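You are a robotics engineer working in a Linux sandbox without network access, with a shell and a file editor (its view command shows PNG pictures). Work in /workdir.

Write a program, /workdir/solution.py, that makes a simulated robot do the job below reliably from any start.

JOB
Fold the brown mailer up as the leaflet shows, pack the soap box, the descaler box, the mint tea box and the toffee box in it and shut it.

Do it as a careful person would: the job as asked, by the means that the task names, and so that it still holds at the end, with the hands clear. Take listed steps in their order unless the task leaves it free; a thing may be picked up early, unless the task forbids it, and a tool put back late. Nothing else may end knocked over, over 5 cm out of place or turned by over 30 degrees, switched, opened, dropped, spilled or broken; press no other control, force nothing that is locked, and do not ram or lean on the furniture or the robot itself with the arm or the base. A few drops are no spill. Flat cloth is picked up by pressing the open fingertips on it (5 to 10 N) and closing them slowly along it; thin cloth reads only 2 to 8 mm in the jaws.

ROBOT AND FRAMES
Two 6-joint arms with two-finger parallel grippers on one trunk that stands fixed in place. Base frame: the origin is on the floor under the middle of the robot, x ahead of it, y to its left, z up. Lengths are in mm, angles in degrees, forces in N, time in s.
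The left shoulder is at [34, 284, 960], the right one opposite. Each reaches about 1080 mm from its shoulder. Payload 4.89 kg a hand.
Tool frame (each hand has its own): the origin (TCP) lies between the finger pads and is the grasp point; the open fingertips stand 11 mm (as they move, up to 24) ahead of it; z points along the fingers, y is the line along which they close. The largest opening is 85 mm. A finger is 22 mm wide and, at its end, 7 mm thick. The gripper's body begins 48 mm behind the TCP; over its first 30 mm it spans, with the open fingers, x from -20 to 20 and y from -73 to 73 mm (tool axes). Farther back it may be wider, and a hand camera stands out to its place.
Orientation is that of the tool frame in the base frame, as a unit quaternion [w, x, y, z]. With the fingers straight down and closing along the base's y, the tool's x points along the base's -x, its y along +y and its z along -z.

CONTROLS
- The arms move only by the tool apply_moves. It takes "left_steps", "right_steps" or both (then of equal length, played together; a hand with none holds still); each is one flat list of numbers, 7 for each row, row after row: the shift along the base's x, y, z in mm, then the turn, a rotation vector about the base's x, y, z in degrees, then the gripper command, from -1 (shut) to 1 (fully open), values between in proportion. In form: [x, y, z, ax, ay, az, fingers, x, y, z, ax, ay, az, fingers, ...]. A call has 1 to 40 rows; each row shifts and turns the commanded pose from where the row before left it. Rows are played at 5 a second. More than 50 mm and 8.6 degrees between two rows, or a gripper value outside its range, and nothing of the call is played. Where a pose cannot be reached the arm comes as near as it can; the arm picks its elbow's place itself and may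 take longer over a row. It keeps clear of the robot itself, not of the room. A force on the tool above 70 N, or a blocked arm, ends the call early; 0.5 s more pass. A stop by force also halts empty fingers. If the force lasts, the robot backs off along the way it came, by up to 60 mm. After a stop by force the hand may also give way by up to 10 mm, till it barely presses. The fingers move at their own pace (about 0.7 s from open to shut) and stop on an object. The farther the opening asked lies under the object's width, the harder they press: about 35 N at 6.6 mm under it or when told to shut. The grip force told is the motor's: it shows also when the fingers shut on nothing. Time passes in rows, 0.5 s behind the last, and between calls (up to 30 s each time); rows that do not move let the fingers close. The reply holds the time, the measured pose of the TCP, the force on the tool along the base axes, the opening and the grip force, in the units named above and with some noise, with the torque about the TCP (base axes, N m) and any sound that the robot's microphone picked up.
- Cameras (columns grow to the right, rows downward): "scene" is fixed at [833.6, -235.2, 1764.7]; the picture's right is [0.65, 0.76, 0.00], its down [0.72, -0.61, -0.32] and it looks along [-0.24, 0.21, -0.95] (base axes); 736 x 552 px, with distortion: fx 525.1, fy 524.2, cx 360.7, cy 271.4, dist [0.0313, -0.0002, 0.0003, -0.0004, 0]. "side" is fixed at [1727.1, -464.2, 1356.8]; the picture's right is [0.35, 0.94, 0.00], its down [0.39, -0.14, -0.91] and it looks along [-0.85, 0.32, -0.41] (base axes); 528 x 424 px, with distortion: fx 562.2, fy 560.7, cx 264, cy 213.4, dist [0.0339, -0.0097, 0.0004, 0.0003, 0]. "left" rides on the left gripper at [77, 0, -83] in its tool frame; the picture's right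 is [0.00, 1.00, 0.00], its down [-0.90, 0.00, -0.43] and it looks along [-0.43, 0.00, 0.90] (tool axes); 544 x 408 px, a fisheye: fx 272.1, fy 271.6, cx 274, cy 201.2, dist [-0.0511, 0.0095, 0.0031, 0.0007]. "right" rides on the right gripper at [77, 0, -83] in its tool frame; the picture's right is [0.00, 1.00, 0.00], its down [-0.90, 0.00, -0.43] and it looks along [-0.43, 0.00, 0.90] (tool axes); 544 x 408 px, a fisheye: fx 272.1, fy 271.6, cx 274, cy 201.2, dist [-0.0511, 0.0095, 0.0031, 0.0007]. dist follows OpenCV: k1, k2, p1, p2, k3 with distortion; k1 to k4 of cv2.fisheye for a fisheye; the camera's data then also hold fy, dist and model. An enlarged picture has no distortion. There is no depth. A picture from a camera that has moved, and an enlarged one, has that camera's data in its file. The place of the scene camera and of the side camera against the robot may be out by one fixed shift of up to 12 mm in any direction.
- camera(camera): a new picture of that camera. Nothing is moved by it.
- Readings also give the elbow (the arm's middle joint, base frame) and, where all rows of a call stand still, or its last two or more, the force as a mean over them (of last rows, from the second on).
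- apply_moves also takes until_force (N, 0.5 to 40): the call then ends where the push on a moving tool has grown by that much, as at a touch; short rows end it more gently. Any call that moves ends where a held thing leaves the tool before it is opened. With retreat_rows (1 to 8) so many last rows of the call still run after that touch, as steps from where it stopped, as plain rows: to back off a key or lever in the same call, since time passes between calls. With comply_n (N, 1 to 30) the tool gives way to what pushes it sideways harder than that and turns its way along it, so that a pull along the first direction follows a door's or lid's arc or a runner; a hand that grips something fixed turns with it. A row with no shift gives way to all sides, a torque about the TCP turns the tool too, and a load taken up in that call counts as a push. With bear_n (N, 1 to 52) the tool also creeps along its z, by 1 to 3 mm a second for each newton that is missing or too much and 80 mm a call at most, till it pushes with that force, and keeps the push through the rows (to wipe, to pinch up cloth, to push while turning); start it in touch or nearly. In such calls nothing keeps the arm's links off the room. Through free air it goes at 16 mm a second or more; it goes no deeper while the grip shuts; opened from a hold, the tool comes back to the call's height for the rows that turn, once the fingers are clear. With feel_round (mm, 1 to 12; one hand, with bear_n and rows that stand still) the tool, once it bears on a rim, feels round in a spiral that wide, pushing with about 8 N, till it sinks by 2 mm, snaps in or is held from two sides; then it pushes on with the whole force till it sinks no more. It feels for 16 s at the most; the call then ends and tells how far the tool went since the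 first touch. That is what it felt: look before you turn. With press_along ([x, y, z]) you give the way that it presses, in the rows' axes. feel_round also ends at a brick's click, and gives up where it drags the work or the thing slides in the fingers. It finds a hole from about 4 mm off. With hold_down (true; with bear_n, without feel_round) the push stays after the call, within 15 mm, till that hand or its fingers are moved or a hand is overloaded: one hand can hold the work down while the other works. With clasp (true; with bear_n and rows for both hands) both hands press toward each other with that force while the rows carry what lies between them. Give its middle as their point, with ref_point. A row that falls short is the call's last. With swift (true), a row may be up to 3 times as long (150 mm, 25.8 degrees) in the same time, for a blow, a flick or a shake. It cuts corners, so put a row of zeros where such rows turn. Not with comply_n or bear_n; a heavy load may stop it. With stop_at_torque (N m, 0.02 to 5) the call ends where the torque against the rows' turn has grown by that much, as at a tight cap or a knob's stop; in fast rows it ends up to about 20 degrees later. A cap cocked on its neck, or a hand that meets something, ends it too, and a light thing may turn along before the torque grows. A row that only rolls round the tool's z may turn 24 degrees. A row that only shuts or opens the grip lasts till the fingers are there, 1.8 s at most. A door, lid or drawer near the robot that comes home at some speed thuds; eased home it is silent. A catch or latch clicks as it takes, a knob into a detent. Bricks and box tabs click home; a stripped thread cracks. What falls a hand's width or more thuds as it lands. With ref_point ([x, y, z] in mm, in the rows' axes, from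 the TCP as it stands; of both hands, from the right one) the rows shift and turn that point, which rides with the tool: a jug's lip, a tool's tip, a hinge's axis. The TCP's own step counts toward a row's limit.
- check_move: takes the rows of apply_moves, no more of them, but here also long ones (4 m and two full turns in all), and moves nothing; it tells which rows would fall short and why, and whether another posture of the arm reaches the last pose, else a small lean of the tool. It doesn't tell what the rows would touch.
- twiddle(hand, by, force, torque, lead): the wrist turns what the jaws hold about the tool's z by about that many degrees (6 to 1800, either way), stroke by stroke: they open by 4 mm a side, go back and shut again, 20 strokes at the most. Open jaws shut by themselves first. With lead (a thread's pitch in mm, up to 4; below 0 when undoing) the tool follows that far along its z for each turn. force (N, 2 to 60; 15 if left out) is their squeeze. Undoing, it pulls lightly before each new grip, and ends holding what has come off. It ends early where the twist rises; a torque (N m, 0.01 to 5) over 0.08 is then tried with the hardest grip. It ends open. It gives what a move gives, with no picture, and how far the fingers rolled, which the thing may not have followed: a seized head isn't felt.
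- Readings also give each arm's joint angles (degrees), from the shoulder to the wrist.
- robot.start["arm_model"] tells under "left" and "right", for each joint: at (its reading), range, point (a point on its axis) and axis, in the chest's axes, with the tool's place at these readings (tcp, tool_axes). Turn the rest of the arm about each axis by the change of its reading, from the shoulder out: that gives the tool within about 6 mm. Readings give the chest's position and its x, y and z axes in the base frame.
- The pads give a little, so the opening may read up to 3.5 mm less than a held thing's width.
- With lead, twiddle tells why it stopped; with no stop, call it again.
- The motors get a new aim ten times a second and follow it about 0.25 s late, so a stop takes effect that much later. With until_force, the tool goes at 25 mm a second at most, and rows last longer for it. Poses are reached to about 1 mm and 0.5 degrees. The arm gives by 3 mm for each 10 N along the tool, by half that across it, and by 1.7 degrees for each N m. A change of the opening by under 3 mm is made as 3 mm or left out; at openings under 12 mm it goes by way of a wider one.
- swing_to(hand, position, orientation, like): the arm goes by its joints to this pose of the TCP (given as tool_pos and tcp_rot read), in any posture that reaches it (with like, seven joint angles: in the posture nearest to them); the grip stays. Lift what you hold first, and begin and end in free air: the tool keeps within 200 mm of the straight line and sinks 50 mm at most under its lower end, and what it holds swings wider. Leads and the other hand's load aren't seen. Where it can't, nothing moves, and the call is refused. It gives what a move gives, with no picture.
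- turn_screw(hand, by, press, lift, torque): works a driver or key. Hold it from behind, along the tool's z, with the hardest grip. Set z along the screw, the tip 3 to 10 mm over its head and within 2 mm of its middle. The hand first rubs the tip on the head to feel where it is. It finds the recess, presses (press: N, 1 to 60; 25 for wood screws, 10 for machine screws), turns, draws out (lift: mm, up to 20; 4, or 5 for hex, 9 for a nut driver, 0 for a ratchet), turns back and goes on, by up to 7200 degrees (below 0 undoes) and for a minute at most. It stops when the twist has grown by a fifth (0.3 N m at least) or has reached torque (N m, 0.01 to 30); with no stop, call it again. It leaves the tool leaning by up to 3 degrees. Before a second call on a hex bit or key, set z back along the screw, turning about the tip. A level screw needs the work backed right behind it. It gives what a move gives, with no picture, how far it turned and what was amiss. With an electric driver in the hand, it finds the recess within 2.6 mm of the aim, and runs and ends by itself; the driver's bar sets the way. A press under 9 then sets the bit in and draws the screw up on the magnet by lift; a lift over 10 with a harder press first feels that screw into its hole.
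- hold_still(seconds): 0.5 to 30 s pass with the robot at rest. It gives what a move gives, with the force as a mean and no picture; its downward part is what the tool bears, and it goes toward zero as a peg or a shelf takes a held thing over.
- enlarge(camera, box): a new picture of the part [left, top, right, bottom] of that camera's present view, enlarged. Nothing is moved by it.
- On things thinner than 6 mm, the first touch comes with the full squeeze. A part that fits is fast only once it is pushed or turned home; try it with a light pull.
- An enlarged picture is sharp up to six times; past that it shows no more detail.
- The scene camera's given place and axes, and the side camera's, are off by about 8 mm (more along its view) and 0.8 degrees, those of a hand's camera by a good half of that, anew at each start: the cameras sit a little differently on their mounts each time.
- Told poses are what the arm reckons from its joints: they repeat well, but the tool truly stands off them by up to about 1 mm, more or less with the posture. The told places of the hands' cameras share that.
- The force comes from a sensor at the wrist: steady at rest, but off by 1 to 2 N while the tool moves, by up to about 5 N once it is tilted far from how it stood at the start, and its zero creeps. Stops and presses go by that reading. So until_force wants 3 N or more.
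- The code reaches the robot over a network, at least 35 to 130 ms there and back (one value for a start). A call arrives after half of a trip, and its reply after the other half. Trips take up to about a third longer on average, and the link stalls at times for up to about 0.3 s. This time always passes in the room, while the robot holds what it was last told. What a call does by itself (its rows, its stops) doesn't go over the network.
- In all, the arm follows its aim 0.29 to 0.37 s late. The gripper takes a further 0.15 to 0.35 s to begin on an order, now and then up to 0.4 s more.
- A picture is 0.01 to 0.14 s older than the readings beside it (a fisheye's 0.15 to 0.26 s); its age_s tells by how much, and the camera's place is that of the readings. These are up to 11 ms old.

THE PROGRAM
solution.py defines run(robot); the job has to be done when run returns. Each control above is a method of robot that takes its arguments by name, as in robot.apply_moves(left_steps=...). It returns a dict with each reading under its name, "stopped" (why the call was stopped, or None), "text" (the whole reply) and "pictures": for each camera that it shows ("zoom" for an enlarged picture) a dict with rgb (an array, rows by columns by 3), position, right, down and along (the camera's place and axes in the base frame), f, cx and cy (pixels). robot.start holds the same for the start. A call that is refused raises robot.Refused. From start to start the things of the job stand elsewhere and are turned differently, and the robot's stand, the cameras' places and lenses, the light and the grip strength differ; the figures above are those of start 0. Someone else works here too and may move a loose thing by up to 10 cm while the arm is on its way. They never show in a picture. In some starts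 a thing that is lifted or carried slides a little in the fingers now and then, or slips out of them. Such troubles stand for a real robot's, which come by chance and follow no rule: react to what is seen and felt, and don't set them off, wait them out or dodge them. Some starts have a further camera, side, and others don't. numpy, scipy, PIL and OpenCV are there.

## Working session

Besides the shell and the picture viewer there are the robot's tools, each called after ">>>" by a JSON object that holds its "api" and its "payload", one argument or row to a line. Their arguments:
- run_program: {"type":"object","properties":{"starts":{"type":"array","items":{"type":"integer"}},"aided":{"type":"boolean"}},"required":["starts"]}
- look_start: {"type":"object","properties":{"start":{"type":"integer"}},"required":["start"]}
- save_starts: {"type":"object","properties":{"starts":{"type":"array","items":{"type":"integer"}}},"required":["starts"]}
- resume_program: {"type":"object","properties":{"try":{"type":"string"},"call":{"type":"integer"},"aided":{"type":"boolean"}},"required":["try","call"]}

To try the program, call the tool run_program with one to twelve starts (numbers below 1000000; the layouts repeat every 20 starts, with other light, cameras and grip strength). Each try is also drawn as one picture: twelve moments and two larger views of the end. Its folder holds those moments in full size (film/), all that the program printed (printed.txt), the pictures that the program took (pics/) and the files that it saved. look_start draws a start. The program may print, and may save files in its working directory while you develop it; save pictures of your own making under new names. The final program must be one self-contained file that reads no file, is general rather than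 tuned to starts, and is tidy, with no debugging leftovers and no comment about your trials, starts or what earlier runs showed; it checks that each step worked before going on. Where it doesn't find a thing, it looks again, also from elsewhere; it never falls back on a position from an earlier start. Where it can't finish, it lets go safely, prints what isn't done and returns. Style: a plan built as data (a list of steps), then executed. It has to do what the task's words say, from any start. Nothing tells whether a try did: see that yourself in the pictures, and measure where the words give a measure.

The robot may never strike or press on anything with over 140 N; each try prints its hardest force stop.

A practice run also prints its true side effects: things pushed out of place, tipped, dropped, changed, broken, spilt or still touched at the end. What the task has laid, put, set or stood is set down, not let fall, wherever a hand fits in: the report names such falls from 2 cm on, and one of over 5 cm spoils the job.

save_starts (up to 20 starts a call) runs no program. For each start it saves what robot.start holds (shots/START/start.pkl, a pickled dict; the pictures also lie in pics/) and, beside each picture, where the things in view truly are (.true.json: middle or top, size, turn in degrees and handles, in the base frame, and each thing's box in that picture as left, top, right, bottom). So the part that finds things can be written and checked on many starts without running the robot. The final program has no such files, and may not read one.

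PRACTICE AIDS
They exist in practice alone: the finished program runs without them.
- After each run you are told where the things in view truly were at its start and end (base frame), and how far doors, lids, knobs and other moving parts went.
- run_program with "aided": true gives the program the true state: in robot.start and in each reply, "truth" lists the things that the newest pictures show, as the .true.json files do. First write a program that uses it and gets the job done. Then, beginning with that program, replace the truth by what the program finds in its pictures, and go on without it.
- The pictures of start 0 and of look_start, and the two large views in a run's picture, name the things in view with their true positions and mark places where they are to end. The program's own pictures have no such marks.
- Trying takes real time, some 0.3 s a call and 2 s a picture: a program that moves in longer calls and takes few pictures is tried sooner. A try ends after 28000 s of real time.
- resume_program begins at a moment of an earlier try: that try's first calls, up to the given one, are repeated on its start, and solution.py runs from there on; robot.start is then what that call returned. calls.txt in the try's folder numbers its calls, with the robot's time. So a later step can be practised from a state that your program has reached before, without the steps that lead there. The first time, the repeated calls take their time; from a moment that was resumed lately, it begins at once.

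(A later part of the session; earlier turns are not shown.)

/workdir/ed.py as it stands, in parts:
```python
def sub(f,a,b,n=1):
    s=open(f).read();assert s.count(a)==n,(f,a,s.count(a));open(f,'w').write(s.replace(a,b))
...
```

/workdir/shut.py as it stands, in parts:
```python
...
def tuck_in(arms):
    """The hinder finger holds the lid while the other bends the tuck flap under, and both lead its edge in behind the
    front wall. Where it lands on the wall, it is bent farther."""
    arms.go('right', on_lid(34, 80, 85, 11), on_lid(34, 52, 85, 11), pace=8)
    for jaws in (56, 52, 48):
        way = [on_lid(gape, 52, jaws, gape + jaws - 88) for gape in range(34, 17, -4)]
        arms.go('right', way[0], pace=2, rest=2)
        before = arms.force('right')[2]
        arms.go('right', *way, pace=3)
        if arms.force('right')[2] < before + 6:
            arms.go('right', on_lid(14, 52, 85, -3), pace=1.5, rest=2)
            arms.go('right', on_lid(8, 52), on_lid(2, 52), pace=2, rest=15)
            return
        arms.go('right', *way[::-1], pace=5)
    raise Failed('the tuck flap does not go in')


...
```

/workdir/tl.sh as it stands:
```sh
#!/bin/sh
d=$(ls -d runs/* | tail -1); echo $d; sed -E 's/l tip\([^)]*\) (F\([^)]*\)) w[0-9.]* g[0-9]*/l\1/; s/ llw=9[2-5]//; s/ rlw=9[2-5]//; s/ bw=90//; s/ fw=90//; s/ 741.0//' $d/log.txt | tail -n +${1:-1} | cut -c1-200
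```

```bash
cd /workdir && ./tl.sh 14
```

```text
runs/057_start94
   T#508  lF(-1 -3 15) r tip(15.1 -66.7 121.2) F(-1 2 2) w85.3 g1 lid=53 tf=64 M(596.0 -136.0 -90.0 0.0)
   T#510  lF(-0 -2 15) r tip(14.9 -24.8 101.9) F(-0 -0 3) w86.0 g1 lid=52 tf=73 M(596.0 -136.0 -90.0 0.0)
   #512 STOP stopped in row 9 (right hand): the held thing left the tool; the commanded pose is now the measured one
   T#512  lF(-1 -2 15) r tip(15.2 -12.2 104.5) F(0 -1 2) w55.1 g2 lid=52 tf=120 M(596.0 -137.0 -91.0 0.0)
   T#514  lF(-1 -2 14) r tip(15.1 -11.5 94.6) F(1 -3 4) w55.1 g3 lid=53 tf=122 M(596.0 -137.0 -91.0 0.0)
   T#516  lF(-1 -1 14) r tip(15.1 -17.2 73.6) F(-1 -1 3) w55.1 g3 lid=69 tf=122 M(596.0 -137.0 -90.0 0.0)
   T#518  lF(-1 -2 14) r tip(15.3 -30.9 66.5) F(-0 4 4) w85.3 g1 lid=70 tf=103 fw=89 M(596.0 -137.0 -91.0 0.0)
   T#520  lF(-1 -2 15) r tip(15.0 -34.5 65.9) F(-0 2 3) w85.3 g1 lid=85 tf=94 fw=89 M(596.0 -137.0 -91.0 0.0)
   T#522  lF(-1 -1 14) r tip(15.0 -41.2 147.5) F(-0 0 0) w0.0 g33 lid=85 tf=94 fw=89 M(596.0 -137.0 -91.0 0.0)
   T#526  lF(-1 -1 14) r tip(14.8 -40.8 62.7) F(-0 1 2) w0.0 g31 lid=90 tf=90 fw=89 M(596.0 -137.0 -91.0 0.0)
   T#528  lF(-1 -1 14) r tip(14.8 -40.9 62.6) F(-0 1 2) w0.0 g31 lid=90 tf=90 fw=89 M(596.0 -137.0 -91.0 0.0)
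   T#530  lF(-1 -1 14) r tip(14.8 -40.9 62.5) F(-0 1 2) w0.0 g31 lid=90 tf=90 fw=89 M(596.0 -137.0 -91.0 0.0)
   T#532  lF(-1 -1 14) r tip(14.8 -40.9 62.5) F(-0 2 2) w0.0 g31 lid=90 tf=90 fw=89 M(596.0 -137.0 -91.0 0.0)
   T#535  lF(-1 -1 14) r tip(14.8 -41.0 84.4) F(-0 1 -0) w0.0 g32 lid=90 tf=90 fw=89 M(596.0 -137.0 -91.0 0.0)
   T#537  lF(-0 1 1) r tip(210.8 -30.3 129.6) F(-0 1 0) w0.0 g33 lid=90 tf=90 fw=89 M(596.0 -137.0 -91.0 0.0)
   T#539  lF(-1 0 0) r tip(149.1 130.5 70.2) F(-1 1 0) w0.0 g33 lid=90 tf=90 fw=89 M(596.0 -137.0 -91.0 0.0)
   #543 mailer sr 362/368 (595 -136 -91) err(-0.9 1.2 0.4) lid=89/90
!! The mailer is folded, packed and shut.
END #543 t904
```

```bash
cd /workdir && python - <<'E'
from ed import *
sub('shut.py',"(56, 52, 48)","(58, 54, 50)")
sub('shut.py',"gape + jaws - 88","gape + jaws - 89")
E
mkdir -p bak058; cp core.py body.py arms.py things.py see.py job.py push.py boxes.py fold.py shut.py plan.py bak058; ./mk.sh
```

```text
(no output)
```

>>> {"api": "run_program", "payload": {
  "starts": [121,124,125,126,128,129,130,134,135,137,138,131],
  "aided": true
}}

```text
start 121: the program ran to its end; ended at 963 s after 545 calls; force stops 0; side effects: none; picture: runs/058_start121/film.png
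truly, at the start (base frame, mm): brown mailer middle [681.0, -97.0, 741.0], turned 35.0 degrees; soap box middle [330.0, -59.0, 749.0], turned -22.0 degrees; brown mailer inside top [679.0, -93.0, 743.0], turned 35.0 degrees; descaler box middle [420.0, 142.0, 748.0], turned -25.0 degrees; mint tea box middle [997.0, -136.0, 749.0], turned -43.0 degrees; toffee box middle [808.0, 192.0, 748.0], turned -21.0 degrees; leaflet middle [582.0, 346.0, 873.0], turned 1.0 degrees; brown mailer right lid wing middle [668.0, 112.0, 741.0], turned to 0.0 degrees (shut 90.0, open 0.0); brown mailer tuck flap middle [530.0, 117.0, 741.0], turned to -0.0 degrees (shut 90.0, open 0.0); brown mailer lid middle [579.0, 48.0, 741.0], turned to -0.0 degrees (shut 90.0, open 0.0); brown mailer right back ear middle [729.0, 45.0, 741.0], turned to 0.0 degrees (shut 90.0, open 0.0); brown mailer left front ear middle [634.0, -239.0, 741.0], turned to -0.0 degrees (shut 90.0, open 0.0); brown mailer back wall middle [630.0, -23.0, 741.0], turned to -0.0 degrees (shut 90.0, open 0.0); brown mailer left wall top middle [549.0, -191.0, 741.0], turned to 0.0 degrees (shut 90.0, open 0.0); brown mailer left outer wall middle [576.0, -171.0, 741.0], turned to -0.0 degrees (shut 90.0, open 0.0); brown mailer left inner wall middle [521.0, -210.0, 741.0], turned to 0.0 degrees (shut 90.0, open 0.0)
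truly, at the end (base frame, mm): brown mailer middle [598.0, -129.0, 741.0], turned -89.0 degrees; soap box middle [625.0, -86.0, 752.0], turned 91.0 degrees; brown mailer inside top [602.0, -129.0, 743.0], turned -89.0 degrees; descaler box middle [625.0, -167.0, 751.0], turned -90.0 degrees; mint tea box middle [575.0, -88.0, 752.0], turned -90.0 degrees; toffee box middle [577.0, -167.0, 751.0], turned -89.0 degrees; leaflet middle [582.0, 346.0, 873.0], turned 1.0 degrees
truly, parts that move: brown mailer right lid wing turns from 90 (shut) to 0 (open) degrees: 0 at the start, -0.3 to 157.7 on the way, 92.9 at the end; brown mailer tuck flap turns from 90 (shut) to 0 (open) degrees: -0 at the start, -0 to 116.3 on the way, 89.7 at the end; brown mailer lid turns from 90 (shut) to 0 (open) degrees: -0 at the start, -34.7 to 89.9 on the way, 89.9 at the end; brown mailer right back ear turns from 90 (shut) to 0 (open) degrees: 0 at the start, -14 to 150.4 on the way, 89.5 at the end; brown mailer left front ear turns from 90 (shut) to 0 (open) degrees: -0 at the start, -21.8 to 150.6 on the way, 89.5 at the end; brown mailer back wall turns from 90 (shut) to 0 (open) degrees: -0 at the start, -0 to 142.7 on the way, 90.4 at the end; brown mailer left wall top turns from 90 (shut) to 0 (open) degrees: 0 at the start, -0.9 to 98.4 on the way, 86.6 at the end; brown mailer left outer wall turns from 90 (shut) to 0 (open) degrees: -0 at the start, -1.1 to 90.4 on the way, 89.6 at the end
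The mailer is folded, packed and shut.

start 124: the program ran to its end; ended at 985 s after 528 calls; force stops 0; side effects: none; picture: runs/058_start124/film.png
truly, at the start (base frame, mm): brown mailer middle [694.0, -76.0, 741.0], turned 14.0 degrees; soap box middle [371.0, -41.0, 749.0], turned -128.0 degrees; brown mailer inside top [693.0, -72.0, 743.0], turned 14.0 degrees; descaler box middle [467.0, 12.0, 748.0], turned -18.0 degrees; mint tea box middle [889.0, 85.0, 749.0], turned -74.0 degrees; toffee box middle [986.0, 129.0, 748.0], turned -45.0 degrees; leaflet middle [645.0, 394.0, 873.0], turned -2.0 degrees; brown mailer left front ear middle [598.0, -191.0, 741.0], turned to -0.0 degrees (shut 90.0, open 0.0); brown mailer tuck flap middle [631.0, 178.0, 741.0], turned to -0.0 degrees (shut 90.0, open 0.0); brown mailer left lid wing middle [545.0, 71.0, 741.0], turned to 0.0 degrees (shut 90.0, open 0.0); brown mailer lid middle [652.0, 96.0, 741.0], turned to -0.0 degrees (shut 90.0, open 0.0); brown mailer left inner wall middle [504.0, -123.0, 741.0], turned to 0.0 degrees (shut 90.0, open 0.0); brown mailer left wall top middle [536.0, -115.0, 741.0], turned to 0.0 degrees (shut 90.0, open 0.0); brown mailer left outer wall middle [569.0, -107.0, 741.0], turned to -0.0 degrees (shut 90.0, open 0.0); brown mailer front wall middle [716.0, -162.0, 741.0], turned to 0.0 degrees (shut 90.0, open 0.0); brown mailer left back ear middle [555.0, -19.0, 741.0], turned to 0.0 degrees (shut 90.0, open 0.0)
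truly, at the end (base frame, mm): brown mailer middle [596.0, -85.0, 741.0], turned -90.0 degrees; soap box middle [626.0, -45.0, 752.0], turned 89.0 degrees; brown mailer inside top [600.0, -85.0, 743.0], turned -90.0 degrees; descaler box middle [623.0, -126.0, 751.0], turned 91.0 degrees; mint tea box middle [575.0, -46.0, 752.0], turned -90.0 degrees; toffee box middle [574.0, -125.0, 751.0], turned 90.0 degrees; leaflet middle [645.0, 394.0, 873.0], turned -2.0 degrees
truly, parts that move: brown mailer left front ear turns from 90 (shut) to 0 (open) degrees: -0 at the start, -22.4 to 153.6 on the way, 89.5 at the end; brown mailer tuck flap turns from 90 (shut) to 0 (open) degrees: -0 at the start, -0.1 to 118.6 on the way, 89.7 at the end; brown mailer left lid wing turns from 90 (shut) to 0 (open) degrees: 0 at the start, 0 to 158.8 on the way, 94 at the end; brown mailer lid turns from 90 (shut) to 0 (open) degrees: -0 at the start, -33.4 to 89.9 on the way, 89.9 at the end; brown mailer left inner wall turns from 90 (shut) to 0 (open) degrees: 0 at the start, 0 to 102 on the way, 88 at the end; brown mailer left wall top turns from 90 (shut) to 0 (open) degrees: 0 at the start, -1 to 98.1 on the way, 91.3 at the end; brown mailer left outer wall turns from 90 (shut) to 0 (open) degrees: -0 at the start, -0.2 to 90.4 on the way, 89.6 at the end; brown mailer front wall turns from 90 (shut) to 0 (open) degrees: 0 at the start, 0 to 144.4 on the way, 89.2 at the end
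The mailer is folded, packed and shut.

start 125: the program ran to its end; ended at 1023 s after 561 calls; force stops 0; side effects: none; picture: runs/058_start125/film.png
truly, at the start (base frame, mm): brown mailer middle [666.0, -83.0, 741.0], turned 7.0 degrees; soap box middle [470.0, 39.0, 749.0], turned -59.0 degrees; brown mailer inside top [666.0, -79.0, 743.0], turned 7.0 degrees; descaler box middle [369.0, -123.0, 748.0], turned 152.0 degrees; mint tea box middle [991.0, -144.0, 749.0], turned -117.0 degrees; toffee box middle [963.0, -20.0, 748.0], turned -101.0 degrees; leaflet middle [710.0, 330.0, 873.0], turned -3.0 degrees; brown mailer left front ear middle [556.0, -184.0, 741.0], turned to -0.0 degrees (shut 90.0, open 0.0); brown mailer tuck flap middle [637.0, 177.0, 741.0], turned to -0.0 degrees (shut 90.0, open 0.0); brown mailer left wall top middle [504.0, -101.0, 741.0], turned to 0.0 degrees (shut 90.0, open 0.0); brown mailer left outer wall middle [538.0, -97.0, 741.0], turned to -0.0 degrees (shut 90.0, open 0.0); brown mailer left inner wall middle [471.0, -105.0, 741.0], turned to 0.0 degrees (shut 90.0, open 0.0); brown mailer front wall middle [676.0, -171.0, 741.0], turned to 0.0 degrees (shut 90.0, open 0.0); brown mailer lid middle [646.0, 94.0, 741.0], turned to -0.0 degrees (shut 90.0, open 0.0); brown mailer left lid wing middle [537.0, 82.0, 741.0], turned to 0.0 degrees (shut 90.0, open 0.0); brown mailer right lid wing middle [755.0, 107.0, 741.0], turned to 0.0 degrees (shut 90.0, open 0.0)
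truly, at the end (base frame, mm): brown mailer middle [597.0, -133.0, 741.0], turned -90.0 degrees; soap box middle [628.0, -90.0, 752.0], turned -90.0 degrees; brown mailer inside top [601.0, -133.0, 743.0], turned -90.0 degrees; descaler box middle [628.0, -172.0, 751.0], turned -90.0 degrees; mint tea box middle [577.0, -93.0, 752.0], turned 90.0 degrees; toffee box middle [579.0, -173.0, 751.0], turned 90.0 degrees
truly, parts that move: brown mailer left front ear turns from 90 (shut) to 0 (open) degrees: -0 at the start, -21.6 to 152.8 on the way, 89.5 at the end; brown mailer tuck flap turns from 90 (shut) to 0 (open) degrees: -0 at the start, -0 to 118.2 on the way, 89.9 at the end; brown mailer left wall top turns from 90 (shut) to 0 (open) degrees: 0 at the start, -0.9 to 98.9 on the way, 92.4 at the end; brown mailer left outer wall turns from 90 (shut) to 0 (open) degrees: -0 at the start, -0.1 to 90.4 on the way, 89.6 at the end; brown mailer left inner wall turns from 90 (shut) to 0 (open) degrees: 0 at the start, 0 to 110.6 on the way, 86.9 at the end; brown mailer front wall turns from 90 (shut) to 0 (open) degrees: 0 at the start, 0 to 144.1 on the way, 89.3 at the end; brown mailer lid turns from 90 (shut) to 0 (open) degrees: -0 at the start, -34.1 to 89.7 on the way, 89.7 at the end; brown mailer left lid wing turns from 90 (shut) to 0 (open) degrees: 0 at the start, 0 to 161 on the way, 95.1 at the end
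Trying to roll the right inner wall over and lock it: the side wall is not in the jaws
Trying to pack the descaler box: the descaler box is not to be seen as expected
The mailer is folded, packed and shut.

start 126: the program ran to its end; ended at 1000 s after 550 calls; force stops 0; side effects: none; picture: runs/058_start126/film.png
truly, at the start (base frame, mm): brown mailer middle [732.0, 11.0, 741.0], turned 53.0 degrees; soap box middle [382.0, -87.0, 749.0], turned 98.0 degrees; brown mailer inside top [729.0, 14.0, 743.0], turned 53.0 degrees; descaler box middle [421.0, 19.0, 748.0], turned 146.0 degrees; mint tea box middle [898.0, 256.0, 749.0], turned -147.0 degrees; toffee box middle [996.0, 49.0, 748.0], turned 28.0 degrees; brown mailer left inner wall middle [614.0, -145.0, 741.0], turned to 0.0 degrees (shut 90.0, open 0.0); brown mailer left wall top middle [634.0, -119.0, 741.0], turned to 0.0 degrees (shut 90.0, open 0.0); brown mailer left outer wall middle [655.0, -92.0, 741.0], turned to -0.0 degrees (shut 90.0, open 0.0); brown mailer left front ear middle [730.0, -139.0, 741.0], turned to -0.0 degrees (shut 90.0, open 0.0); leaflet middle [590.0, 382.0, 873.0], turned 5.0 degrees; brown mailer left back ear middle [589.0, -32.0, 741.0], turned to 0.0 degrees (shut 90.0, open 0.0); brown mailer front wall middle [804.0, -43.0, 741.0], turned to 0.0 degrees (shut 90.0, open 0.0); brown mailer right lid wing middle [656.0, 206.0, 741.0], turned to 0.0 degrees (shut 90.0, open 0.0); brown mailer back wall middle [661.0, 65.0, 741.0], turned to -0.0 degrees (shut 90.0, open 0.0); brown mailer left lid wing middle [524.0, 32.0, 741.0], turned to 0.0 degrees (shut 90.0, open 0.0)
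truly, at the end (base frame, mm): brown mailer middle [598.0, -82.0, 741.0], turned -90.0 degrees; soap box middle [628.0, -39.0, 752.0], turned -91.0 degrees; brown mailer inside top [602.0, -82.0, 743.0], turned -90.0 degrees; descaler box middle [625.0, -121.0, 751.0], turned 90.0 degrees; mint tea box middle [573.0, -41.0, 752.0], turned 90.0 degrees; toffee box middle [577.0, -120.0, 751.0], turned -90.0 degrees; leaflet middle [590.0, 382.0, 873.0], turned 5.0 degrees
truly, parts that move: brown mailer left inner wall turns from 90 (shut) to 0 (open) degrees: 0 at the start, 0 to 109.8 on the way, 90.4 at the end; brown mailer left wall top turns from 90 (shut) to 0 (open) degrees: 0 at the start, -0.9 to 98.6 on the way, 88.9 at the end; brown mailer left outer wall turns from 90 (shut) to 0 (open) degrees: -0 at the start, -0.2 to 90.4 on the way, 89.5 at the end; brown mailer left front ear turns from 90 (shut) to 0 (open) degrees: -0 at the start, -23.3 to 151.6 on the way, 89.5 at the end; brown mailer left back ear turns from 90 (shut) to 0 (open) degrees: 0 at the start, -20.9 to 149.9 on the way, 89.6 at the end; brown mailer front wall turns from 90 (shut) to 0 (open) degrees: 0 at the start, 0 to 144.8 on the way, 89.3 at the end; brown mailer right lid wing turns from 90 (shut) to 0 (open) degrees: 0 at the start, 0 to 157.6 on the way, 92.8 at the end; brown mailer back wall turns from 90 (shut) to 0 (open) degrees: -0 at the start, -0 to 145.3 on the way, 90.3 at the end
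The mailer is folded, packed and shut.

start 128: the program ran to its end; ended at 952 s after 507 calls; force stops 0; side effects: none; picture: runs/058_start128/film.png
truly, at the start (base frame, mm): brown mailer middle [600.0, -48.0, 741.0], turned 0.0 degrees; soap box middle [348.0, 99.0, 749.0], turned 169.0 degrees; brown mailer inside top [600.0, -44.0, 743.0], turned 0.0 degrees; descaler box middle [375.0, -150.0, 748.0], turned -174.0 degrees; mint tea box middle [787.0, 141.0, 749.0], turned 79.0 degrees; toffee box middle [959.0, -9.0, 748.0], turned -88.0 degrees; leaflet middle [644.0, 370.0, 873.0], turned -4.0 degrees; brown mailer tuck flap middle [601.0, 214.0, 741.0], turned to -0.0 degrees (shut 90.0, open 0.0); brown mailer right lid wing middle [710.0, 130.0, 741.0], turned to 0.0 degrees (shut 90.0, open 0.0); brown mailer lid middle [601.0, 130.0, 741.0], turned to -0.0 degrees (shut 90.0, open 0.0); brown mailer right back ear middle [721.0, 40.0, 741.0], turned to 0.0 degrees (shut 90.0, open 0.0); brown mailer left lid wing middle [491.0, 131.0, 741.0], turned to 0.0 degrees (shut 90.0, open 0.0); brown mailer back wall middle [600.0, 42.0, 741.0], turned to -0.0 degrees (shut 90.0, open 0.0); brown mailer front wall middle [599.0, -137.0, 741.0], turned to 0.0 degrees (shut 90.0, open 0.0); brown mailer right front ear middle [721.0, -136.0, 741.0], turned to -0.0 degrees (shut 90.0, open 0.0); brown mailer left back ear middle [479.0, 41.0, 741.0], turned to 0.0 degrees (shut 90.0, open 0.0)
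truly, at the end (base frame, mm): brown mailer middle [594.0, -84.0, 741.0], turned -90.0 degrees; soap box middle [621.0, -43.0, 752.0], turned -91.0 degrees; brown mailer inside top [598.0, -84.0, 743.0], turned -90.0 degrees; descaler box middle [619.0, -124.0, 751.0], turned 90.0 degrees; mint tea box middle [570.0, -44.0, 752.0], turned -91.0 degrees; toffee box middle [570.0, -123.0, 751.0], turned 90.0 degrees; leaflet middle [644.0, 370.0, 873.0], turned -4.0 degrees
truly, parts that move: brown mailer tuck flap turns from 90 (shut) to 0 (open) degrees: -0 at the start, -0 to 117.4 on the way, 90 at the end; brown mailer right lid wing turns from 90 (shut) to 0 (open) degrees: 0 at the start, 0 to 160.3 on the way, 94.4 at the end; brown mailer lid turns from 90 (shut) to 0 (open) degrees: -0 at the start, -35.1 to 89.6 on the way, 89.6 at the end; brown mailer right back ear turns from 90 (shut) to 0 (open) degrees: 0 at the start, -9.6 to 151.5 on the way, 89.5 at the end; brown mailer left lid wing turns from 90 (shut) to 0 (open) degrees: 0 at the start, 0 to 159.5 on the way, 94.4 at the end; brown mailer back wall turns from 90 (shut) to 0 (open) degrees: -0 at the start, -0 to 146.4 on the way, 90.6 at the end; brown mailer front wall turns from 90 (shut) to 0 (open) degrees: 0 at the start, 0 to 143.6 on the way, 89.2 at the end; brown mailer right front ear turns from 90 (shut) to 0 (open) degrees: -0 at the start, -20.1 to 150.7 on the way, 89.5 at the end
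The mailer is folded, packed and shut.

start 129: the program ran to its end; ended at 1002 s after 530 calls; force stops 0; side effects: none; picture: runs/058_start129/film.png
truly, at the start (base frame, mm): brown mailer middle [675.0, -65.0, 741.0], turned -20.0 degrees; soap box middle [447.0, -163.0, 749.0], turned 67.0 degrees; brown mailer inside top [677.0, -62.0, 743.0], turned -20.0 degrees; descaler box middle [363.0, 83.0, 748.0], turned -143.0 degrees; mint tea box middle [1002.0, -89.0, 749.0], turned -147.0 degrees; toffee box middle [996.0, 62.0, 748.0], turned -132.0 degrees; leaflet middle [686.0, 348.0, 873.0], turned 0.0 degrees; brown mailer left lid wing middle [635.0, 140.0, 741.0], turned to 0.0 degrees (shut 90.0, open 0.0); brown mailer left back ear middle [592.0, 59.0, 741.0], turned to 0.0 degrees (shut 90.0, open 0.0); brown mailer tuck flap middle [766.0, 180.0, 741.0], turned to -0.0 degrees (shut 90.0, open 0.0); brown mailer lid middle [737.0, 101.0, 741.0], turned to -0.0 degrees (shut 90.0, open 0.0); brown mailer right front ear middle [758.0, -190.0, 741.0], turned to -0.0 degrees (shut 90.0, open 0.0); brown mailer front wall middle [644.0, -149.0, 741.0], turned to 0.0 degrees (shut 90.0, open 0.0); brown mailer left inner wall middle [491.0, 3.0, 741.0], turned to 0.0 degrees (shut 90.0, open 0.0); brown mailer left wall top middle [523.0, -9.0, 741.0], turned to 0.0 degrees (shut 90.0, open 0.0); brown mailer back wall middle [706.0, 19.0, 741.0], turned to -0.0 degrees (shut 90.0, open 0.0)
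truly, at the end (base frame, mm): brown mailer middle [597.0, -134.0, 741.0], turned -89.0 degrees; soap box middle [627.0, -91.0, 752.0], turned -90.0 degrees; brown mailer inside top [601.0, -134.0, 743.0], turned -89.0 degrees; descaler box middle [626.0, -172.0, 751.0], turned 91.0 degrees; mint tea box middle [575.0, -94.0, 752.0], turned 90.0 degrees; toffee box middle [578.0, -173.0, 751.0], turned 91.0 degrees
truly, parts that move: brown mailer left lid wing turns from 90 (shut) to 0 (open) degrees: 0 at the start, 0 to 159.4 on the way, 94.3 at the end; brown mailer left back ear turns from 90 (shut) to 0 (open) degrees: 0 at the start, -22.3 to 148 on the way, 89.8 at the end; brown mailer tuck flap turns from 90 (shut) to 0 (open) degrees: -0 at the start, -0 to 116.1 on the way, 89.8 at the end; brown mailer lid turns from 90 (shut) to 0 (open) degrees: -0 at the start, -33.6 to 89.9 on the way, 89.8 at the end; brown mailer right front ear turns from 90 (shut) to 0 (open) degrees: -0 at the start, -22.1 to 151.5 on the way, 89.5 at the end; brown mailer front wall turns from 90 (shut) to 0 (open) degrees: 0 at the start, 0 to 144.3 on the way, 89.3 at the end; brown mailer left inner wall turns from 90 (shut) to 0 (open) degrees: 0 at the start, 0 to 110.1 on the way, 89.5 at the end; brown mailer left wall top turns from 90 (shut) to 0 (open) degrees: 0 at the start, -0.9 to 97.8 on the way, 89.8 at the end
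Trying to put the mint tea box ready: no room to put the box
Trying to put the mint tea box ready: the mint tea box is not to be seen as expected
The mailer is folded, packed and shut.

start 130: the program ran to its end; ended at 1055 s after 590 calls; force stops 0; side effects: welcome on the floor; picture: runs/058_start130/film.png
truly, at the start (base frame, mm): brown mailer middle [690.0, -101.0, 741.0], turned -8.0 degrees; soap box middle [282.0, -30.0, 749.0], turned 150.0 degrees; brown mailer inside top [691.0, -97.0, 743.0], turned -8.0 degrees; descaler box middle [472.0, 104.0, 748.0], turned -76.0 degrees; mint tea box middle [867.0, 147.0, 749.0], turned -116.0 degrees; toffee box middle [1005.0, 90.0, 748.0], turned 75.0 degrees; leaflet middle [571.0, 332.0, 873.0], turned 1.0 degrees; brown mailer left front ear middle [558.0, -172.0, 741.0], turned to -0.0 degrees (shut 90.0, open 0.0); brown mailer front wall middle [678.0, -190.0, 741.0], turned to 0.0 degrees (shut 90.0, open 0.0); brown mailer left outer wall middle [562.0, -83.0, 741.0], turned to -0.0 degrees (shut 90.0, open 0.0); brown mailer left wall top middle [529.0, -78.0, 741.0], turned to 0.0 degrees (shut 90.0, open 0.0); brown mailer left inner wall middle [496.0, -74.0, 741.0], turned to 0.0 degrees (shut 90.0, open 0.0); brown mailer right front ear middle [798.0, -205.0, 741.0], turned to -0.0 degrees (shut 90.0, open 0.0); brown mailer left back ear middle [583.0, 3.0, 741.0], turned to 0.0 degrees (shut 90.0, open 0.0); brown mailer tuck flap middle [727.0, 158.0, 741.0], turned to -0.0 degrees (shut 90.0, open 0.0); brown mailer left lid wing middle [607.0, 91.0, 741.0], turned to 0.0 degrees (shut 90.0, open 0.0)
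truly, at the end (base frame, mm): brown mailer middle [722.0, -378.0, 1.0], turned 147.0 degrees; soap box middle [730.0, -421.0, 12.0], turned 138.0 degrees; descaler box middle [672.0, -380.0, 11.0], turned -36.0 degrees; mint tea box middle [780.0, -386.0, 12.0], turned -33.0 degrees; toffee box middle [724.0, -342.0, 11.0], turned 136.0 degrees; leaflet middle [571.0, 332.0, 873.0], turned 1.0 degrees
truly, parts that move: brown mailer left front ear turns from 90 (shut) to 0 (open) degrees: -0 at the start, -22.7 to 153.2 on the way, 89.5 at the end; brown mailer front wall turns from 90 (shut) to 0 (open) degrees: 0 at the start, 0 to 144.5 on the way, 89.5 at the end; brown mailer left outer wall turns from 90 (shut) to 0 (open) degrees: -0 at the start, -0.4 to 90.4 on the way, 89.6 at the end; brown mailer left wall top turns from 90 (shut) to 0 (open) degrees: 0 at the start, -0.8 to 98.2 on the way, 90.9 at the end; brown mailer left inner wall turns from 90 (shut) to 0 (open) degrees: 0 at the start, 0 to 109.2 on the way, 88.4 at the end; brown mailer right front ear turns from 90 (shut) to 0 (open) degrees: -0 at the start, -22.7 to 151.5 on the way, 89.5 at the end; brown mailer left back ear turns from 90 (shut) to 0 (open) degrees: 0 at the start, -22.5 to 147.3 on the way, 89.8 at the end; brown mailer tuck flap turns from 90 (shut) to 0 (open) degrees: -0 at the start, -114.1 to 115.2 on the way, -64.1 at the end
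Trying to put the toffee box ready: the toffee box is not in the jaws
Trying to shut the lid: something keeps the lid from shutting
Trying to shut the lid: the lid has sprung open
Trying to shut the lid: there is no room for the arms
Trying to shut the lid: there is no room for the arms
Not done: shut the lid; draw the hands back

start 134: the program ran to its end; ended at 893 s after 502 calls; force stops 0; side effects: none; picture: runs/058_start134/film.png
truly, at the start (base frame, mm): brown mailer middle [649.0, -125.0, 741.0], turned -12.0 degrees; soap box middle [326.0, 112.0, 749.0], turned 175.0 degrees; brown mailer inside top [650.0, -121.0, 743.0], turned -12.0 degrees; descaler box middle [515.0, 134.0, 748.0], turned 95.0 degrees; mint tea box middle [979.0, -124.0, 749.0], turned 102.0 degrees; toffee box middle [940.0, 43.0, 748.0], turned 25.0 degrees; leaflet middle [581.0, 340.0, 873.0], turned 0.0 degrees; brown mailer left lid wing middle [579.0, 72.0, 741.0], turned to 0.0 degrees (shut 90.0, open 0.0); brown mailer tuck flap middle [704.0, 131.0, 741.0], turned to -0.0 degrees (shut 90.0, open 0.0); brown mailer front wall middle [630.0, -212.0, 741.0], turned to 0.0 degrees (shut 90.0, open 0.0); brown mailer right front ear middle [749.0, -236.0, 741.0], turned to -0.0 degrees (shut 90.0, open 0.0); brown mailer left back ear middle [549.0, -13.0, 741.0], turned to 0.0 degrees (shut 90.0, open 0.0); brown mailer lid middle [686.0, 49.0, 741.0], turned to -0.0 degrees (shut 90.0, open 0.0); brown mailer left front ear middle [512.0, -186.0, 741.0], turned to -0.0 degrees (shut 90.0, open 0.0); brown mailer right outer wall middle [775.0, -152.0, 741.0], turned to -0.0 degrees (shut 90.0, open 0.0); brown mailer back wall middle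 [668.0, -37.0, 741.0], turned to -0.0 degrees (shut 90.0, open 0.0)
truly, at the end (base frame, mm): brown mailer middle [595.0, -135.0, 741.0], turned -90.0 degrees; soap box middle [623.0, -94.0, 752.0], turned 90.0 degrees; brown mailer inside top [599.0, -135.0, 743.0], turned -90.0 degrees; descaler box middle [622.0, -174.0, 751.0], turned -90.0 degrees; mint tea box middle [570.0, -94.0, 752.0], turned -90.0 degrees; toffee box middle [575.0, -174.0, 751.0], turned -90.0 degrees; leaflet middle [581.0, 340.0, 873.0], turned 0.0 degrees
truly, parts that move: brown mailer left lid wing turns from 90 (shut) to 0 (open) degrees: 0 at the start, 0 to 159.1 on the way, 94.1 at the end; brown mailer tuck flap turns from 90 (shut) to 0 (open) degrees: -0 at the start, -0 to 118.2 on the way, 89.8 at the end; brown mailer front wall turns from 90 (shut) to 0 (open) degrees: 0 at the start, 0 to 144.1 on the way, 89.3 at the end; brown mailer right front ear turns from 90 (shut) to 0 (open) degrees: -0 at the start, -21.5 to 151.9 on the way, 89.5 at the end; brown mailer left back ear turns from 90 (shut) to 0 (open) degrees: 0 at the start, -21.2 to 147.8 on the way, 89.5 at the end; brown mailer lid turns from 90 (shut) to 0 (open) degrees: -0 at the start, -34.1 to 89.8 on the way, 89.8 at the end; brown mailer left front ear turns from 90 (shut) to 0 (open) degrees: -0 at the start, -21.5 to 153.4 on the way, 89.5 at the end; brown mailer right outer wall turns from 90 (shut) to 0 (open) degrees: -0 at the start, -2 to 90.4 on the way, 89.5 at the end
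The mailer is folded, packed and shut.

start 135: the program ran to its end; ended at 845 s after 474 calls; force stops 0; side effects: none; picture: runs/058_start135/film.png
truly, at the start (base frame, mm): brown mailer middle [594.0, -103.0, 741.0], turned -8.0 degrees; soap box middle [427.0, 129.0, 749.0], turned 32.0 degrees; brown mailer inside top [595.0, -99.0, 743.0], turned -8.0 degrees; descaler box middle [278.0, -99.0, 748.0], turned 69.0 degrees; mint tea box middle [969.0, -142.0, 749.0], turned 171.0 degrees; toffee box middle [893.0, 63.0, 748.0], turned -83.0 degrees; leaflet middle [577.0, 334.0, 873.0], turned 4.0 degrees; brown mailer tuck flap middle [632.0, 156.0, 741.0], turned to -0.0 degrees (shut 90.0, open 0.0); brown mailer front wall middle [582.0, -191.0, 741.0], turned to 0.0 degrees (shut 90.0, open 0.0); brown mailer lid middle [620.0, 73.0, 741.0], turned to -0.0 degrees (shut 90.0, open 0.0); brown mailer right lid wing middle [728.0, 58.0, 741.0], turned to 0.0 degrees (shut 90.0, open 0.0); brown mailer left front ear middle [462.0, -173.0, 741.0], turned to -0.0 degrees (shut 90.0, open 0.0); brown mailer right front ear middle [702.0, -207.0, 741.0], turned to -0.0 degrees (shut 90.0, open 0.0); brown mailer left lid wing middle [511.0, 90.0, 741.0], turned to 0.0 degrees (shut 90.0, open 0.0); brown mailer back wall middle [607.0, -14.0, 741.0], turned to -0.0 degrees (shut 90.0, open 0.0); brown mailer right back ear middle [727.0, -33.0, 741.0], turned to 0.0 degrees (shut 90.0, open 0.0)
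truly, at the end (base frame, mm): brown mailer middle [596.0, -137.0, 741.0], turned -90.0 degrees; soap box middle [626.0, -96.0, 752.0], turned -90.0 degrees; brown mailer inside top [600.0, -137.0, 743.0], turned -90.0 degrees; descaler box middle [624.0, -177.0, 751.0], turned -90.0 degrees; mint tea box middle [575.0, -95.0, 752.0], turned -90.0 degrees; toffee box middle [577.0, -176.0, 751.0], turned -89.0 degrees; leaflet middle [577.0, 334.0, 873.0], turned 4.0 degrees
truly, parts that move: brown mailer tuck flap turns from 90 (shut) to 0 (open) degrees: -0 at the start, -0 to 115.6 on the way, 89.9 at the end; brown mailer front wall turns from 90 (shut) to 0 (open) degrees: 0 at the start, 0 to 143.9 on the way, 89.3 at the end; brown mailer lid turns from 90 (shut) to 0 (open) degrees: -0 at the start, -32.7 to 89.7 on the way, 89.7 at the end; brown mailer right lid wing turns from 90 (shut) to 0 (open) degrees: 0 at the start, 0 to 160.5 on the way, 94.7 at the end; brown mailer left front ear turns from 90 (shut) to 0 (open) degrees: -0 at the start, -21.1 to 153.2 on the way, 89.5 at the end; brown mailer right front ear turns from 90 (shut) to 0 (open) degrees: -0 at the start, -21.1 to 152.9 on the way, 89.5 at the end; brown mailer left lid wing turns from 90 (shut) to 0 (open) degrees: 0 at the start, 0 to 159.6 on the way, 94.4 at the end; brown mailer back wall turns from 90 (shut) to 0 (open) degrees: -0 at the start, -0 to 146.5 on the way, 89.6 at the end
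The mailer is folded, packed and shut.

start 137: the program ran to its end; ended at 956 s after 511 calls; force stops 0; side effects: none; picture: runs/058_start137/film.png
truly, at the start (base frame, mm): brown mailer middle [604.0, 20.0, 741.0], turned 36.0 degrees; soap box middle [298.0, 27.0, 749.0], turned -129.0 degrees; brown mailer inside top [601.0, 23.0, 743.0], turned 36.0 degrees; descaler box middle [339.0, 278.0, 748.0], turned -124.0 degrees; mint tea box middle [868.0, 54.0, 749.0], turned 13.0 degrees; toffee box middle [941.0, 167.0, 748.0], turned 124.0 degrees; leaflet middle [710.0, 387.0, 873.0], turned 0.0 degrees; brown mailer right lid wing middle [586.0, 229.0, 741.0], turned to 0.0 degrees (shut 90.0, open 0.0); brown mailer tuck flap middle [448.0, 231.0, 741.0], turned to -0.0 degrees (shut 90.0, open 0.0); brown mailer lid middle [498.0, 163.0, 741.0], turned to -0.0 degrees (shut 90.0, open 0.0); brown mailer left front ear middle [559.0, -123.0, 741.0], turned to -0.0 degrees (shut 90.0, open 0.0); brown mailer front wall middle [657.0, -51.0, 741.0], turned to 0.0 degrees (shut 90.0, open 0.0); brown mailer right back ear middle [649.0, 163.0, 741.0], turned to 0.0 degrees (shut 90.0, open 0.0); brown mailer left outer wall middle [500.0, -56.0, 741.0], turned to -0.0 degrees (shut 90.0, open 0.0); brown mailer back wall middle [550.0, 92.0, 741.0], turned to -0.0 degrees (shut 90.0, open 0.0); brown mailer left wall top middle [473.0, -77.0, 741.0], turned to 0.0 degrees (shut 90.0, open 0.0)
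truly, at the end (base frame, mm): brown mailer middle [596.0, -83.0, 741.0], turned -90.0 degrees; soap box middle [623.0, -40.0, 752.0], turned 89.0 degrees; brown mailer inside top [600.0, -83.0, 743.0], turned -90.0 degrees; descaler box middle [624.0, -122.0, 751.0], turned 89.0 degrees; mint tea box middle [573.0, -42.0, 752.0], turned -91.0 degrees; toffee box middle [574.0, -121.0, 751.0], turned -90.0 degrees
truly, parts that move: brown mailer right lid wing turns from 90 (shut) to 0 (open) degrees: 0 at the start, 0 to 157.6 on the way, 92.9 at the end; brown mailer tuck flap turns from 90 (shut) to 0 (open) degrees: -0 at the start, -0.1 to 116.8 on the way, 89.8 at the end; brown mailer lid turns from 90 (shut) to 0 (open) degrees: -0 at the start, -32.9 to 89.8 on the way, 89.8 at the end; brown mailer left front ear turns from 90 (shut) to 0 (open) degrees: -0 at the start, -23.5 to 151.2 on the way, 89.5 at the end; brown mailer front wall turns from 90 (shut) to 0 (open) degrees: 0 at the start, 0 to 144.8 on the way, 89.3 at the end; brown mailer right back ear turns from 90 (shut) to 0 (open) degrees: 0 at the start, -23 to 147.6 on the way, 89.5 at the end; brown mailer left outer wall turns from 90 (shut) to 0 (open) degrees: -0 at the start, -0.7 to 90.4 on the way, 89.5 at the end; brown mailer back wall turns from 90 (shut) to 0 (open) degrees: -0 at the start, -0 to 146 on the way, 90.2 at the end
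The mailer is folded, packed and shut.

start 138: the program ran to its end; ended at 903 s after 500 calls; force stops 0; side effects: none; picture: runs/058_start138/film.png
truly, at the start (base frame, mm): brown mailer middle [655.0, -78.0, 741.0], turned -16.0 degrees; soap box middle [369.0, 144.0, 749.0], turned 40.0 degrees; brown mailer inside top [656.0, -74.0, 743.0], turned -16.0 degrees; descaler box middle [514.0, 136.0, 748.0], turned 16.0 degrees; mint tea box middle [1025.0, 155.0, 749.0], turned -50.0 degrees; toffee box middle [890.0, 20.0, 748.0], turned 53.0 degrees; leaflet middle [619.0, 365.0, 873.0], turned 6.0 degrees; brown mailer left lid wing middle [598.0, 123.0, 741.0], turned to 0.0 degrees (shut 90.0, open 0.0); brown mailer front wall middle [631.0, -164.0, 741.0], turned to 0.0 degrees (shut 90.0, open 0.0); brown mailer right front ear middle [748.0, -195.0, 741.0], turned to -0.0 degrees (shut 90.0, open 0.0); brown mailer left back ear middle [562.0, 40.0, 741.0], turned to 0.0 degrees (shut 90.0, open 0.0); brown mailer left front ear middle [515.0, -130.0, 741.0], turned to -0.0 degrees (shut 90.0, open 0.0); brown mailer tuck flap middle [726.0, 174.0, 741.0], turned to -0.0 degrees (shut 90.0, open 0.0); brown mailer right outer wall middle [780.0, -113.0, 741.0], turned to -0.0 degrees (shut 90.0, open 0.0); brown mailer lid middle [703.0, 93.0, 741.0], turned to -0.0 degrees (shut 90.0, open 0.0); brown mailer right wall top middle [812.0, -122.0, 741.0], turned to 0.0 degrees (shut 90.0, open 0.0)
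truly, at the end (base frame, mm): brown mailer middle [596.0, -84.0, 741.0], turned -91.0 degrees; soap box middle [626.0, -41.0, 752.0], turned -92.0 degrees; brown mailer inside top [600.0, -84.0, 743.0], turned -91.0 degrees; descaler box middle [622.0, -123.0, 751.0], turned -90.0 degrees; mint tea box middle [574.0, -41.0, 752.0], turned 89.0 degrees; toffee box middle [576.0, -122.0, 751.0], turned -91.0 degrees; leaflet middle [619.0, 365.0, 873.0], turned 6.0 degrees
truly, parts that move: brown mailer left lid wing turns from 90 (shut) to 0 (open) degrees: 0 at the start, 0 to 158.7 on the way, 93.7 at the end; brown mailer front wall turns from 90 (shut) to 0 (open) degrees: 0 at the start, 0 to 144.5 on the way, 89.3 at the end; brown mailer right front ear turns from 90 (shut) to 0 (open) degrees: -0 at the start, -22.5 to 148.9 on the way, 89.5 at the end; brown mailer left back ear turns from 90 (shut) to 0 (open) degrees: 0 at the start, -22.4 to 146.2 on the way, 89.5 at the end; brown mailer left front ear turns from 90 (shut) to 0 (open) degrees: -0 at the start, -22.5 to 153.4 on the way, 89.5 at the end; brown mailer tuck flap turns from 90 (shut) to 0 (open) degrees: -0 at the start, -0.3 to 117.8 on the way, 89.6 at the end; brown mailer right outer wall turns from 90 (shut) to 0 (open) degrees: -0 at the start, -2 to 90.4 on the way, 89.5 at the end; brown mailer lid turns from 90 (shut) to 0 (open) degrees: -0 at the start, -33.9 to 90.1 on the way, 90 at the end
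The mailer is folded, packed and shut.

start 131: the program ran to its end; ended at 983 s after 555 calls; force stops 0; side effects: none; picture: runs/058_start131/film.png
truly, at the start (base frame, mm): brown mailer middle [679.0, 73.0, 741.0], turned 149.0 degrees; soap box middle [381.0, -16.0, 749.0], turned -126.0 degrees; brown mailer inside top [677.0, 70.0, 743.0], turned 149.0 degrees; descaler box middle [379.0, 102.0, 748.0], turned 139.0 degrees; mint tea box middle [1063.0, -136.0, 749.0], turned 2.0 degrees; toffee box middle [965.0, -43.0, 748.0], turned -50.0 degrees; leaflet middle [769.0, 327.0, 873.0], turned -3.0 degrees; brown mailer right front ear middle [621.0, 212.0, 741.0], turned to -0.0 degrees (shut 90.0, open 0.0); brown mailer right inner wall middle [511.0, 175.0, 741.0], turned to 0.0 degrees (shut 90.0, open 0.0); brown mailer right wall top middle [540.0, 158.0, 741.0], turned to 0.0 degrees (shut 90.0, open 0.0); brown mailer right outer wall middle [569.0, 140.0, 741.0], turned to -0.0 degrees (shut 90.0, open 0.0); brown mailer tuck flap middle [543.0, -150.0, 741.0], turned to -0.0 degrees (shut 90.0, open 0.0); brown mailer front wall middle [725.0, 150.0, 741.0], turned to 0.0 degrees (shut 90.0, open 0.0); brown mailer left lid wing middle [680.0, -136.0, 741.0], turned to 0.0 degrees (shut 90.0, open 0.0); brown mailer lid middle [587.0, -78.0, 741.0], turned to -0.0 degrees (shut 90.0, open 0.0); brown mailer right back ear middle [530.0, 61.0, 741.0], turned to 0.0 degrees (shut 90.0, open 0.0)
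truly, at the end (base frame, mm): brown mailer middle [588.0, -138.0, 741.0], turned -97.0 degrees; soap box middle [618.0, -97.0, 752.0], turned 82.0 degrees; brown mailer inside top [592.0, -139.0, 743.0], turned -97.0 degrees; descaler box middle [610.0, -179.0, 751.0], turned 83.0 degrees; mint tea box middle [570.0, -93.0, 752.0], turned -97.0 degrees; toffee box middle [563.0, -172.0, 751.0], turned -97.0 degrees
truly, parts that move: brown mailer right front ear turns from 90 (shut) to 0 (open) degrees: -0 at the start, -19.7 to 149 on the way, 89.5 at the end; brown mailer right inner wall turns from 90 (shut) to 0 (open) degrees: 0 at the start, 0 to 109.5 on the way, 89 at the end; brown mailer right wall top turns from 90 (shut) to 0 (open) degrees: 0 at the start, 0 to 98.6 on the way, 90.3 at the end; brown mailer right outer wall turns from 90 (shut) to 0 (open) degrees: -0 at the start, -2 to 90.4 on the way, 89.5 at the end; brown mailer tuck flap turns from 90 (shut) to 0 (open) degrees: -0 at the start, -0.5 to 129.8 on the way, 89.7 at the end; brown mailer front wall turns from 90 (shut) to 0 (open) degrees: 0 at the start, 0 to 143.4 on the way, 89.2 at the end; brown mailer left lid wing turns from 90 (shut) to 0 (open) degrees: 0 at the start, 0 to 158.1 on the way, 93.5 at the end; brown mailer lid turns from 90 (shut) to 0 (open) degrees: -0 at the start, -32.6 to 90.1 on the way, 89.9 at the end
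Trying to put the mint tea box ready: the mint tea box is not to be seen as expected
Trying to shut the lid: the tuck flap has come out
The mailer is folded, packed and shut.
```

```bash
cd /workdir; for d in runs/058_*; do echo "== $d"; grep -h '!!\|STOP\|SHORT\|thud\|Traceback\|END' $d/log.txt | grep -v 'left the tool' | cut -c1-150; done
```

```text
== runs/058_start121
!! The mailer is folded, packed and shut.
END #545 t963
== runs/058_start124
!! The mailer is folded, packed and shut.
END #528 t985
== runs/058_start125
!! Trying to roll the right inner wall over and lock it: the side wall is not in the jaws
!! Trying to pack the descaler box: the descaler box is not to be seen as expected
!! The mailer is folded, packed and shut.
END #561 t1023
== runs/058_start126
!! The mailer is folded, packed and shut.
END #550 t1000
== runs/058_start128
!! The mailer is folded, packed and shut.
END #507 t952
== runs/058_start129
!! Trying to put the mint tea box ready: no room to put the box
!! Trying to put the mint tea box ready: the mint tea box is not to be seen as expected
!! The mailer is folded, packed and shut.
END #530 t1002
== runs/058_start130
!! Trying to put the toffee box ready: the toffee box is not in the jaws
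!! Trying to shut the lid: something keeps the lid from shutting
!! Trying to shut the lid: the lid has sprung open
   #574 <heard: thud, thud, thud>
!! Trying to shut the lid: there is no room for the arms
!! Trying to shut the lid: there is no room for the arms
!! Not done: shut the lid; draw the hands back
END #590 t1055
== runs/058_start131
!! Trying to put the mint tea box ready: the mint tea box is not to be seen as expected
!! Trying to shut the lid: the tuck flap has come out
!! The mailer is folded, packed and shut.
END #555 t983
== runs/058_start134
!! The mailer is folded, packed and shut.
END #502 t893
== runs/058_start135
!! The mailer is folded, packed and shut.
END #474 t845
== runs/058_start137
!! The mailer is folded, packed and shut.
END #511 t956
== runs/058_start138
!! The mailer is folded, packed and shut.
END #500 t903
```

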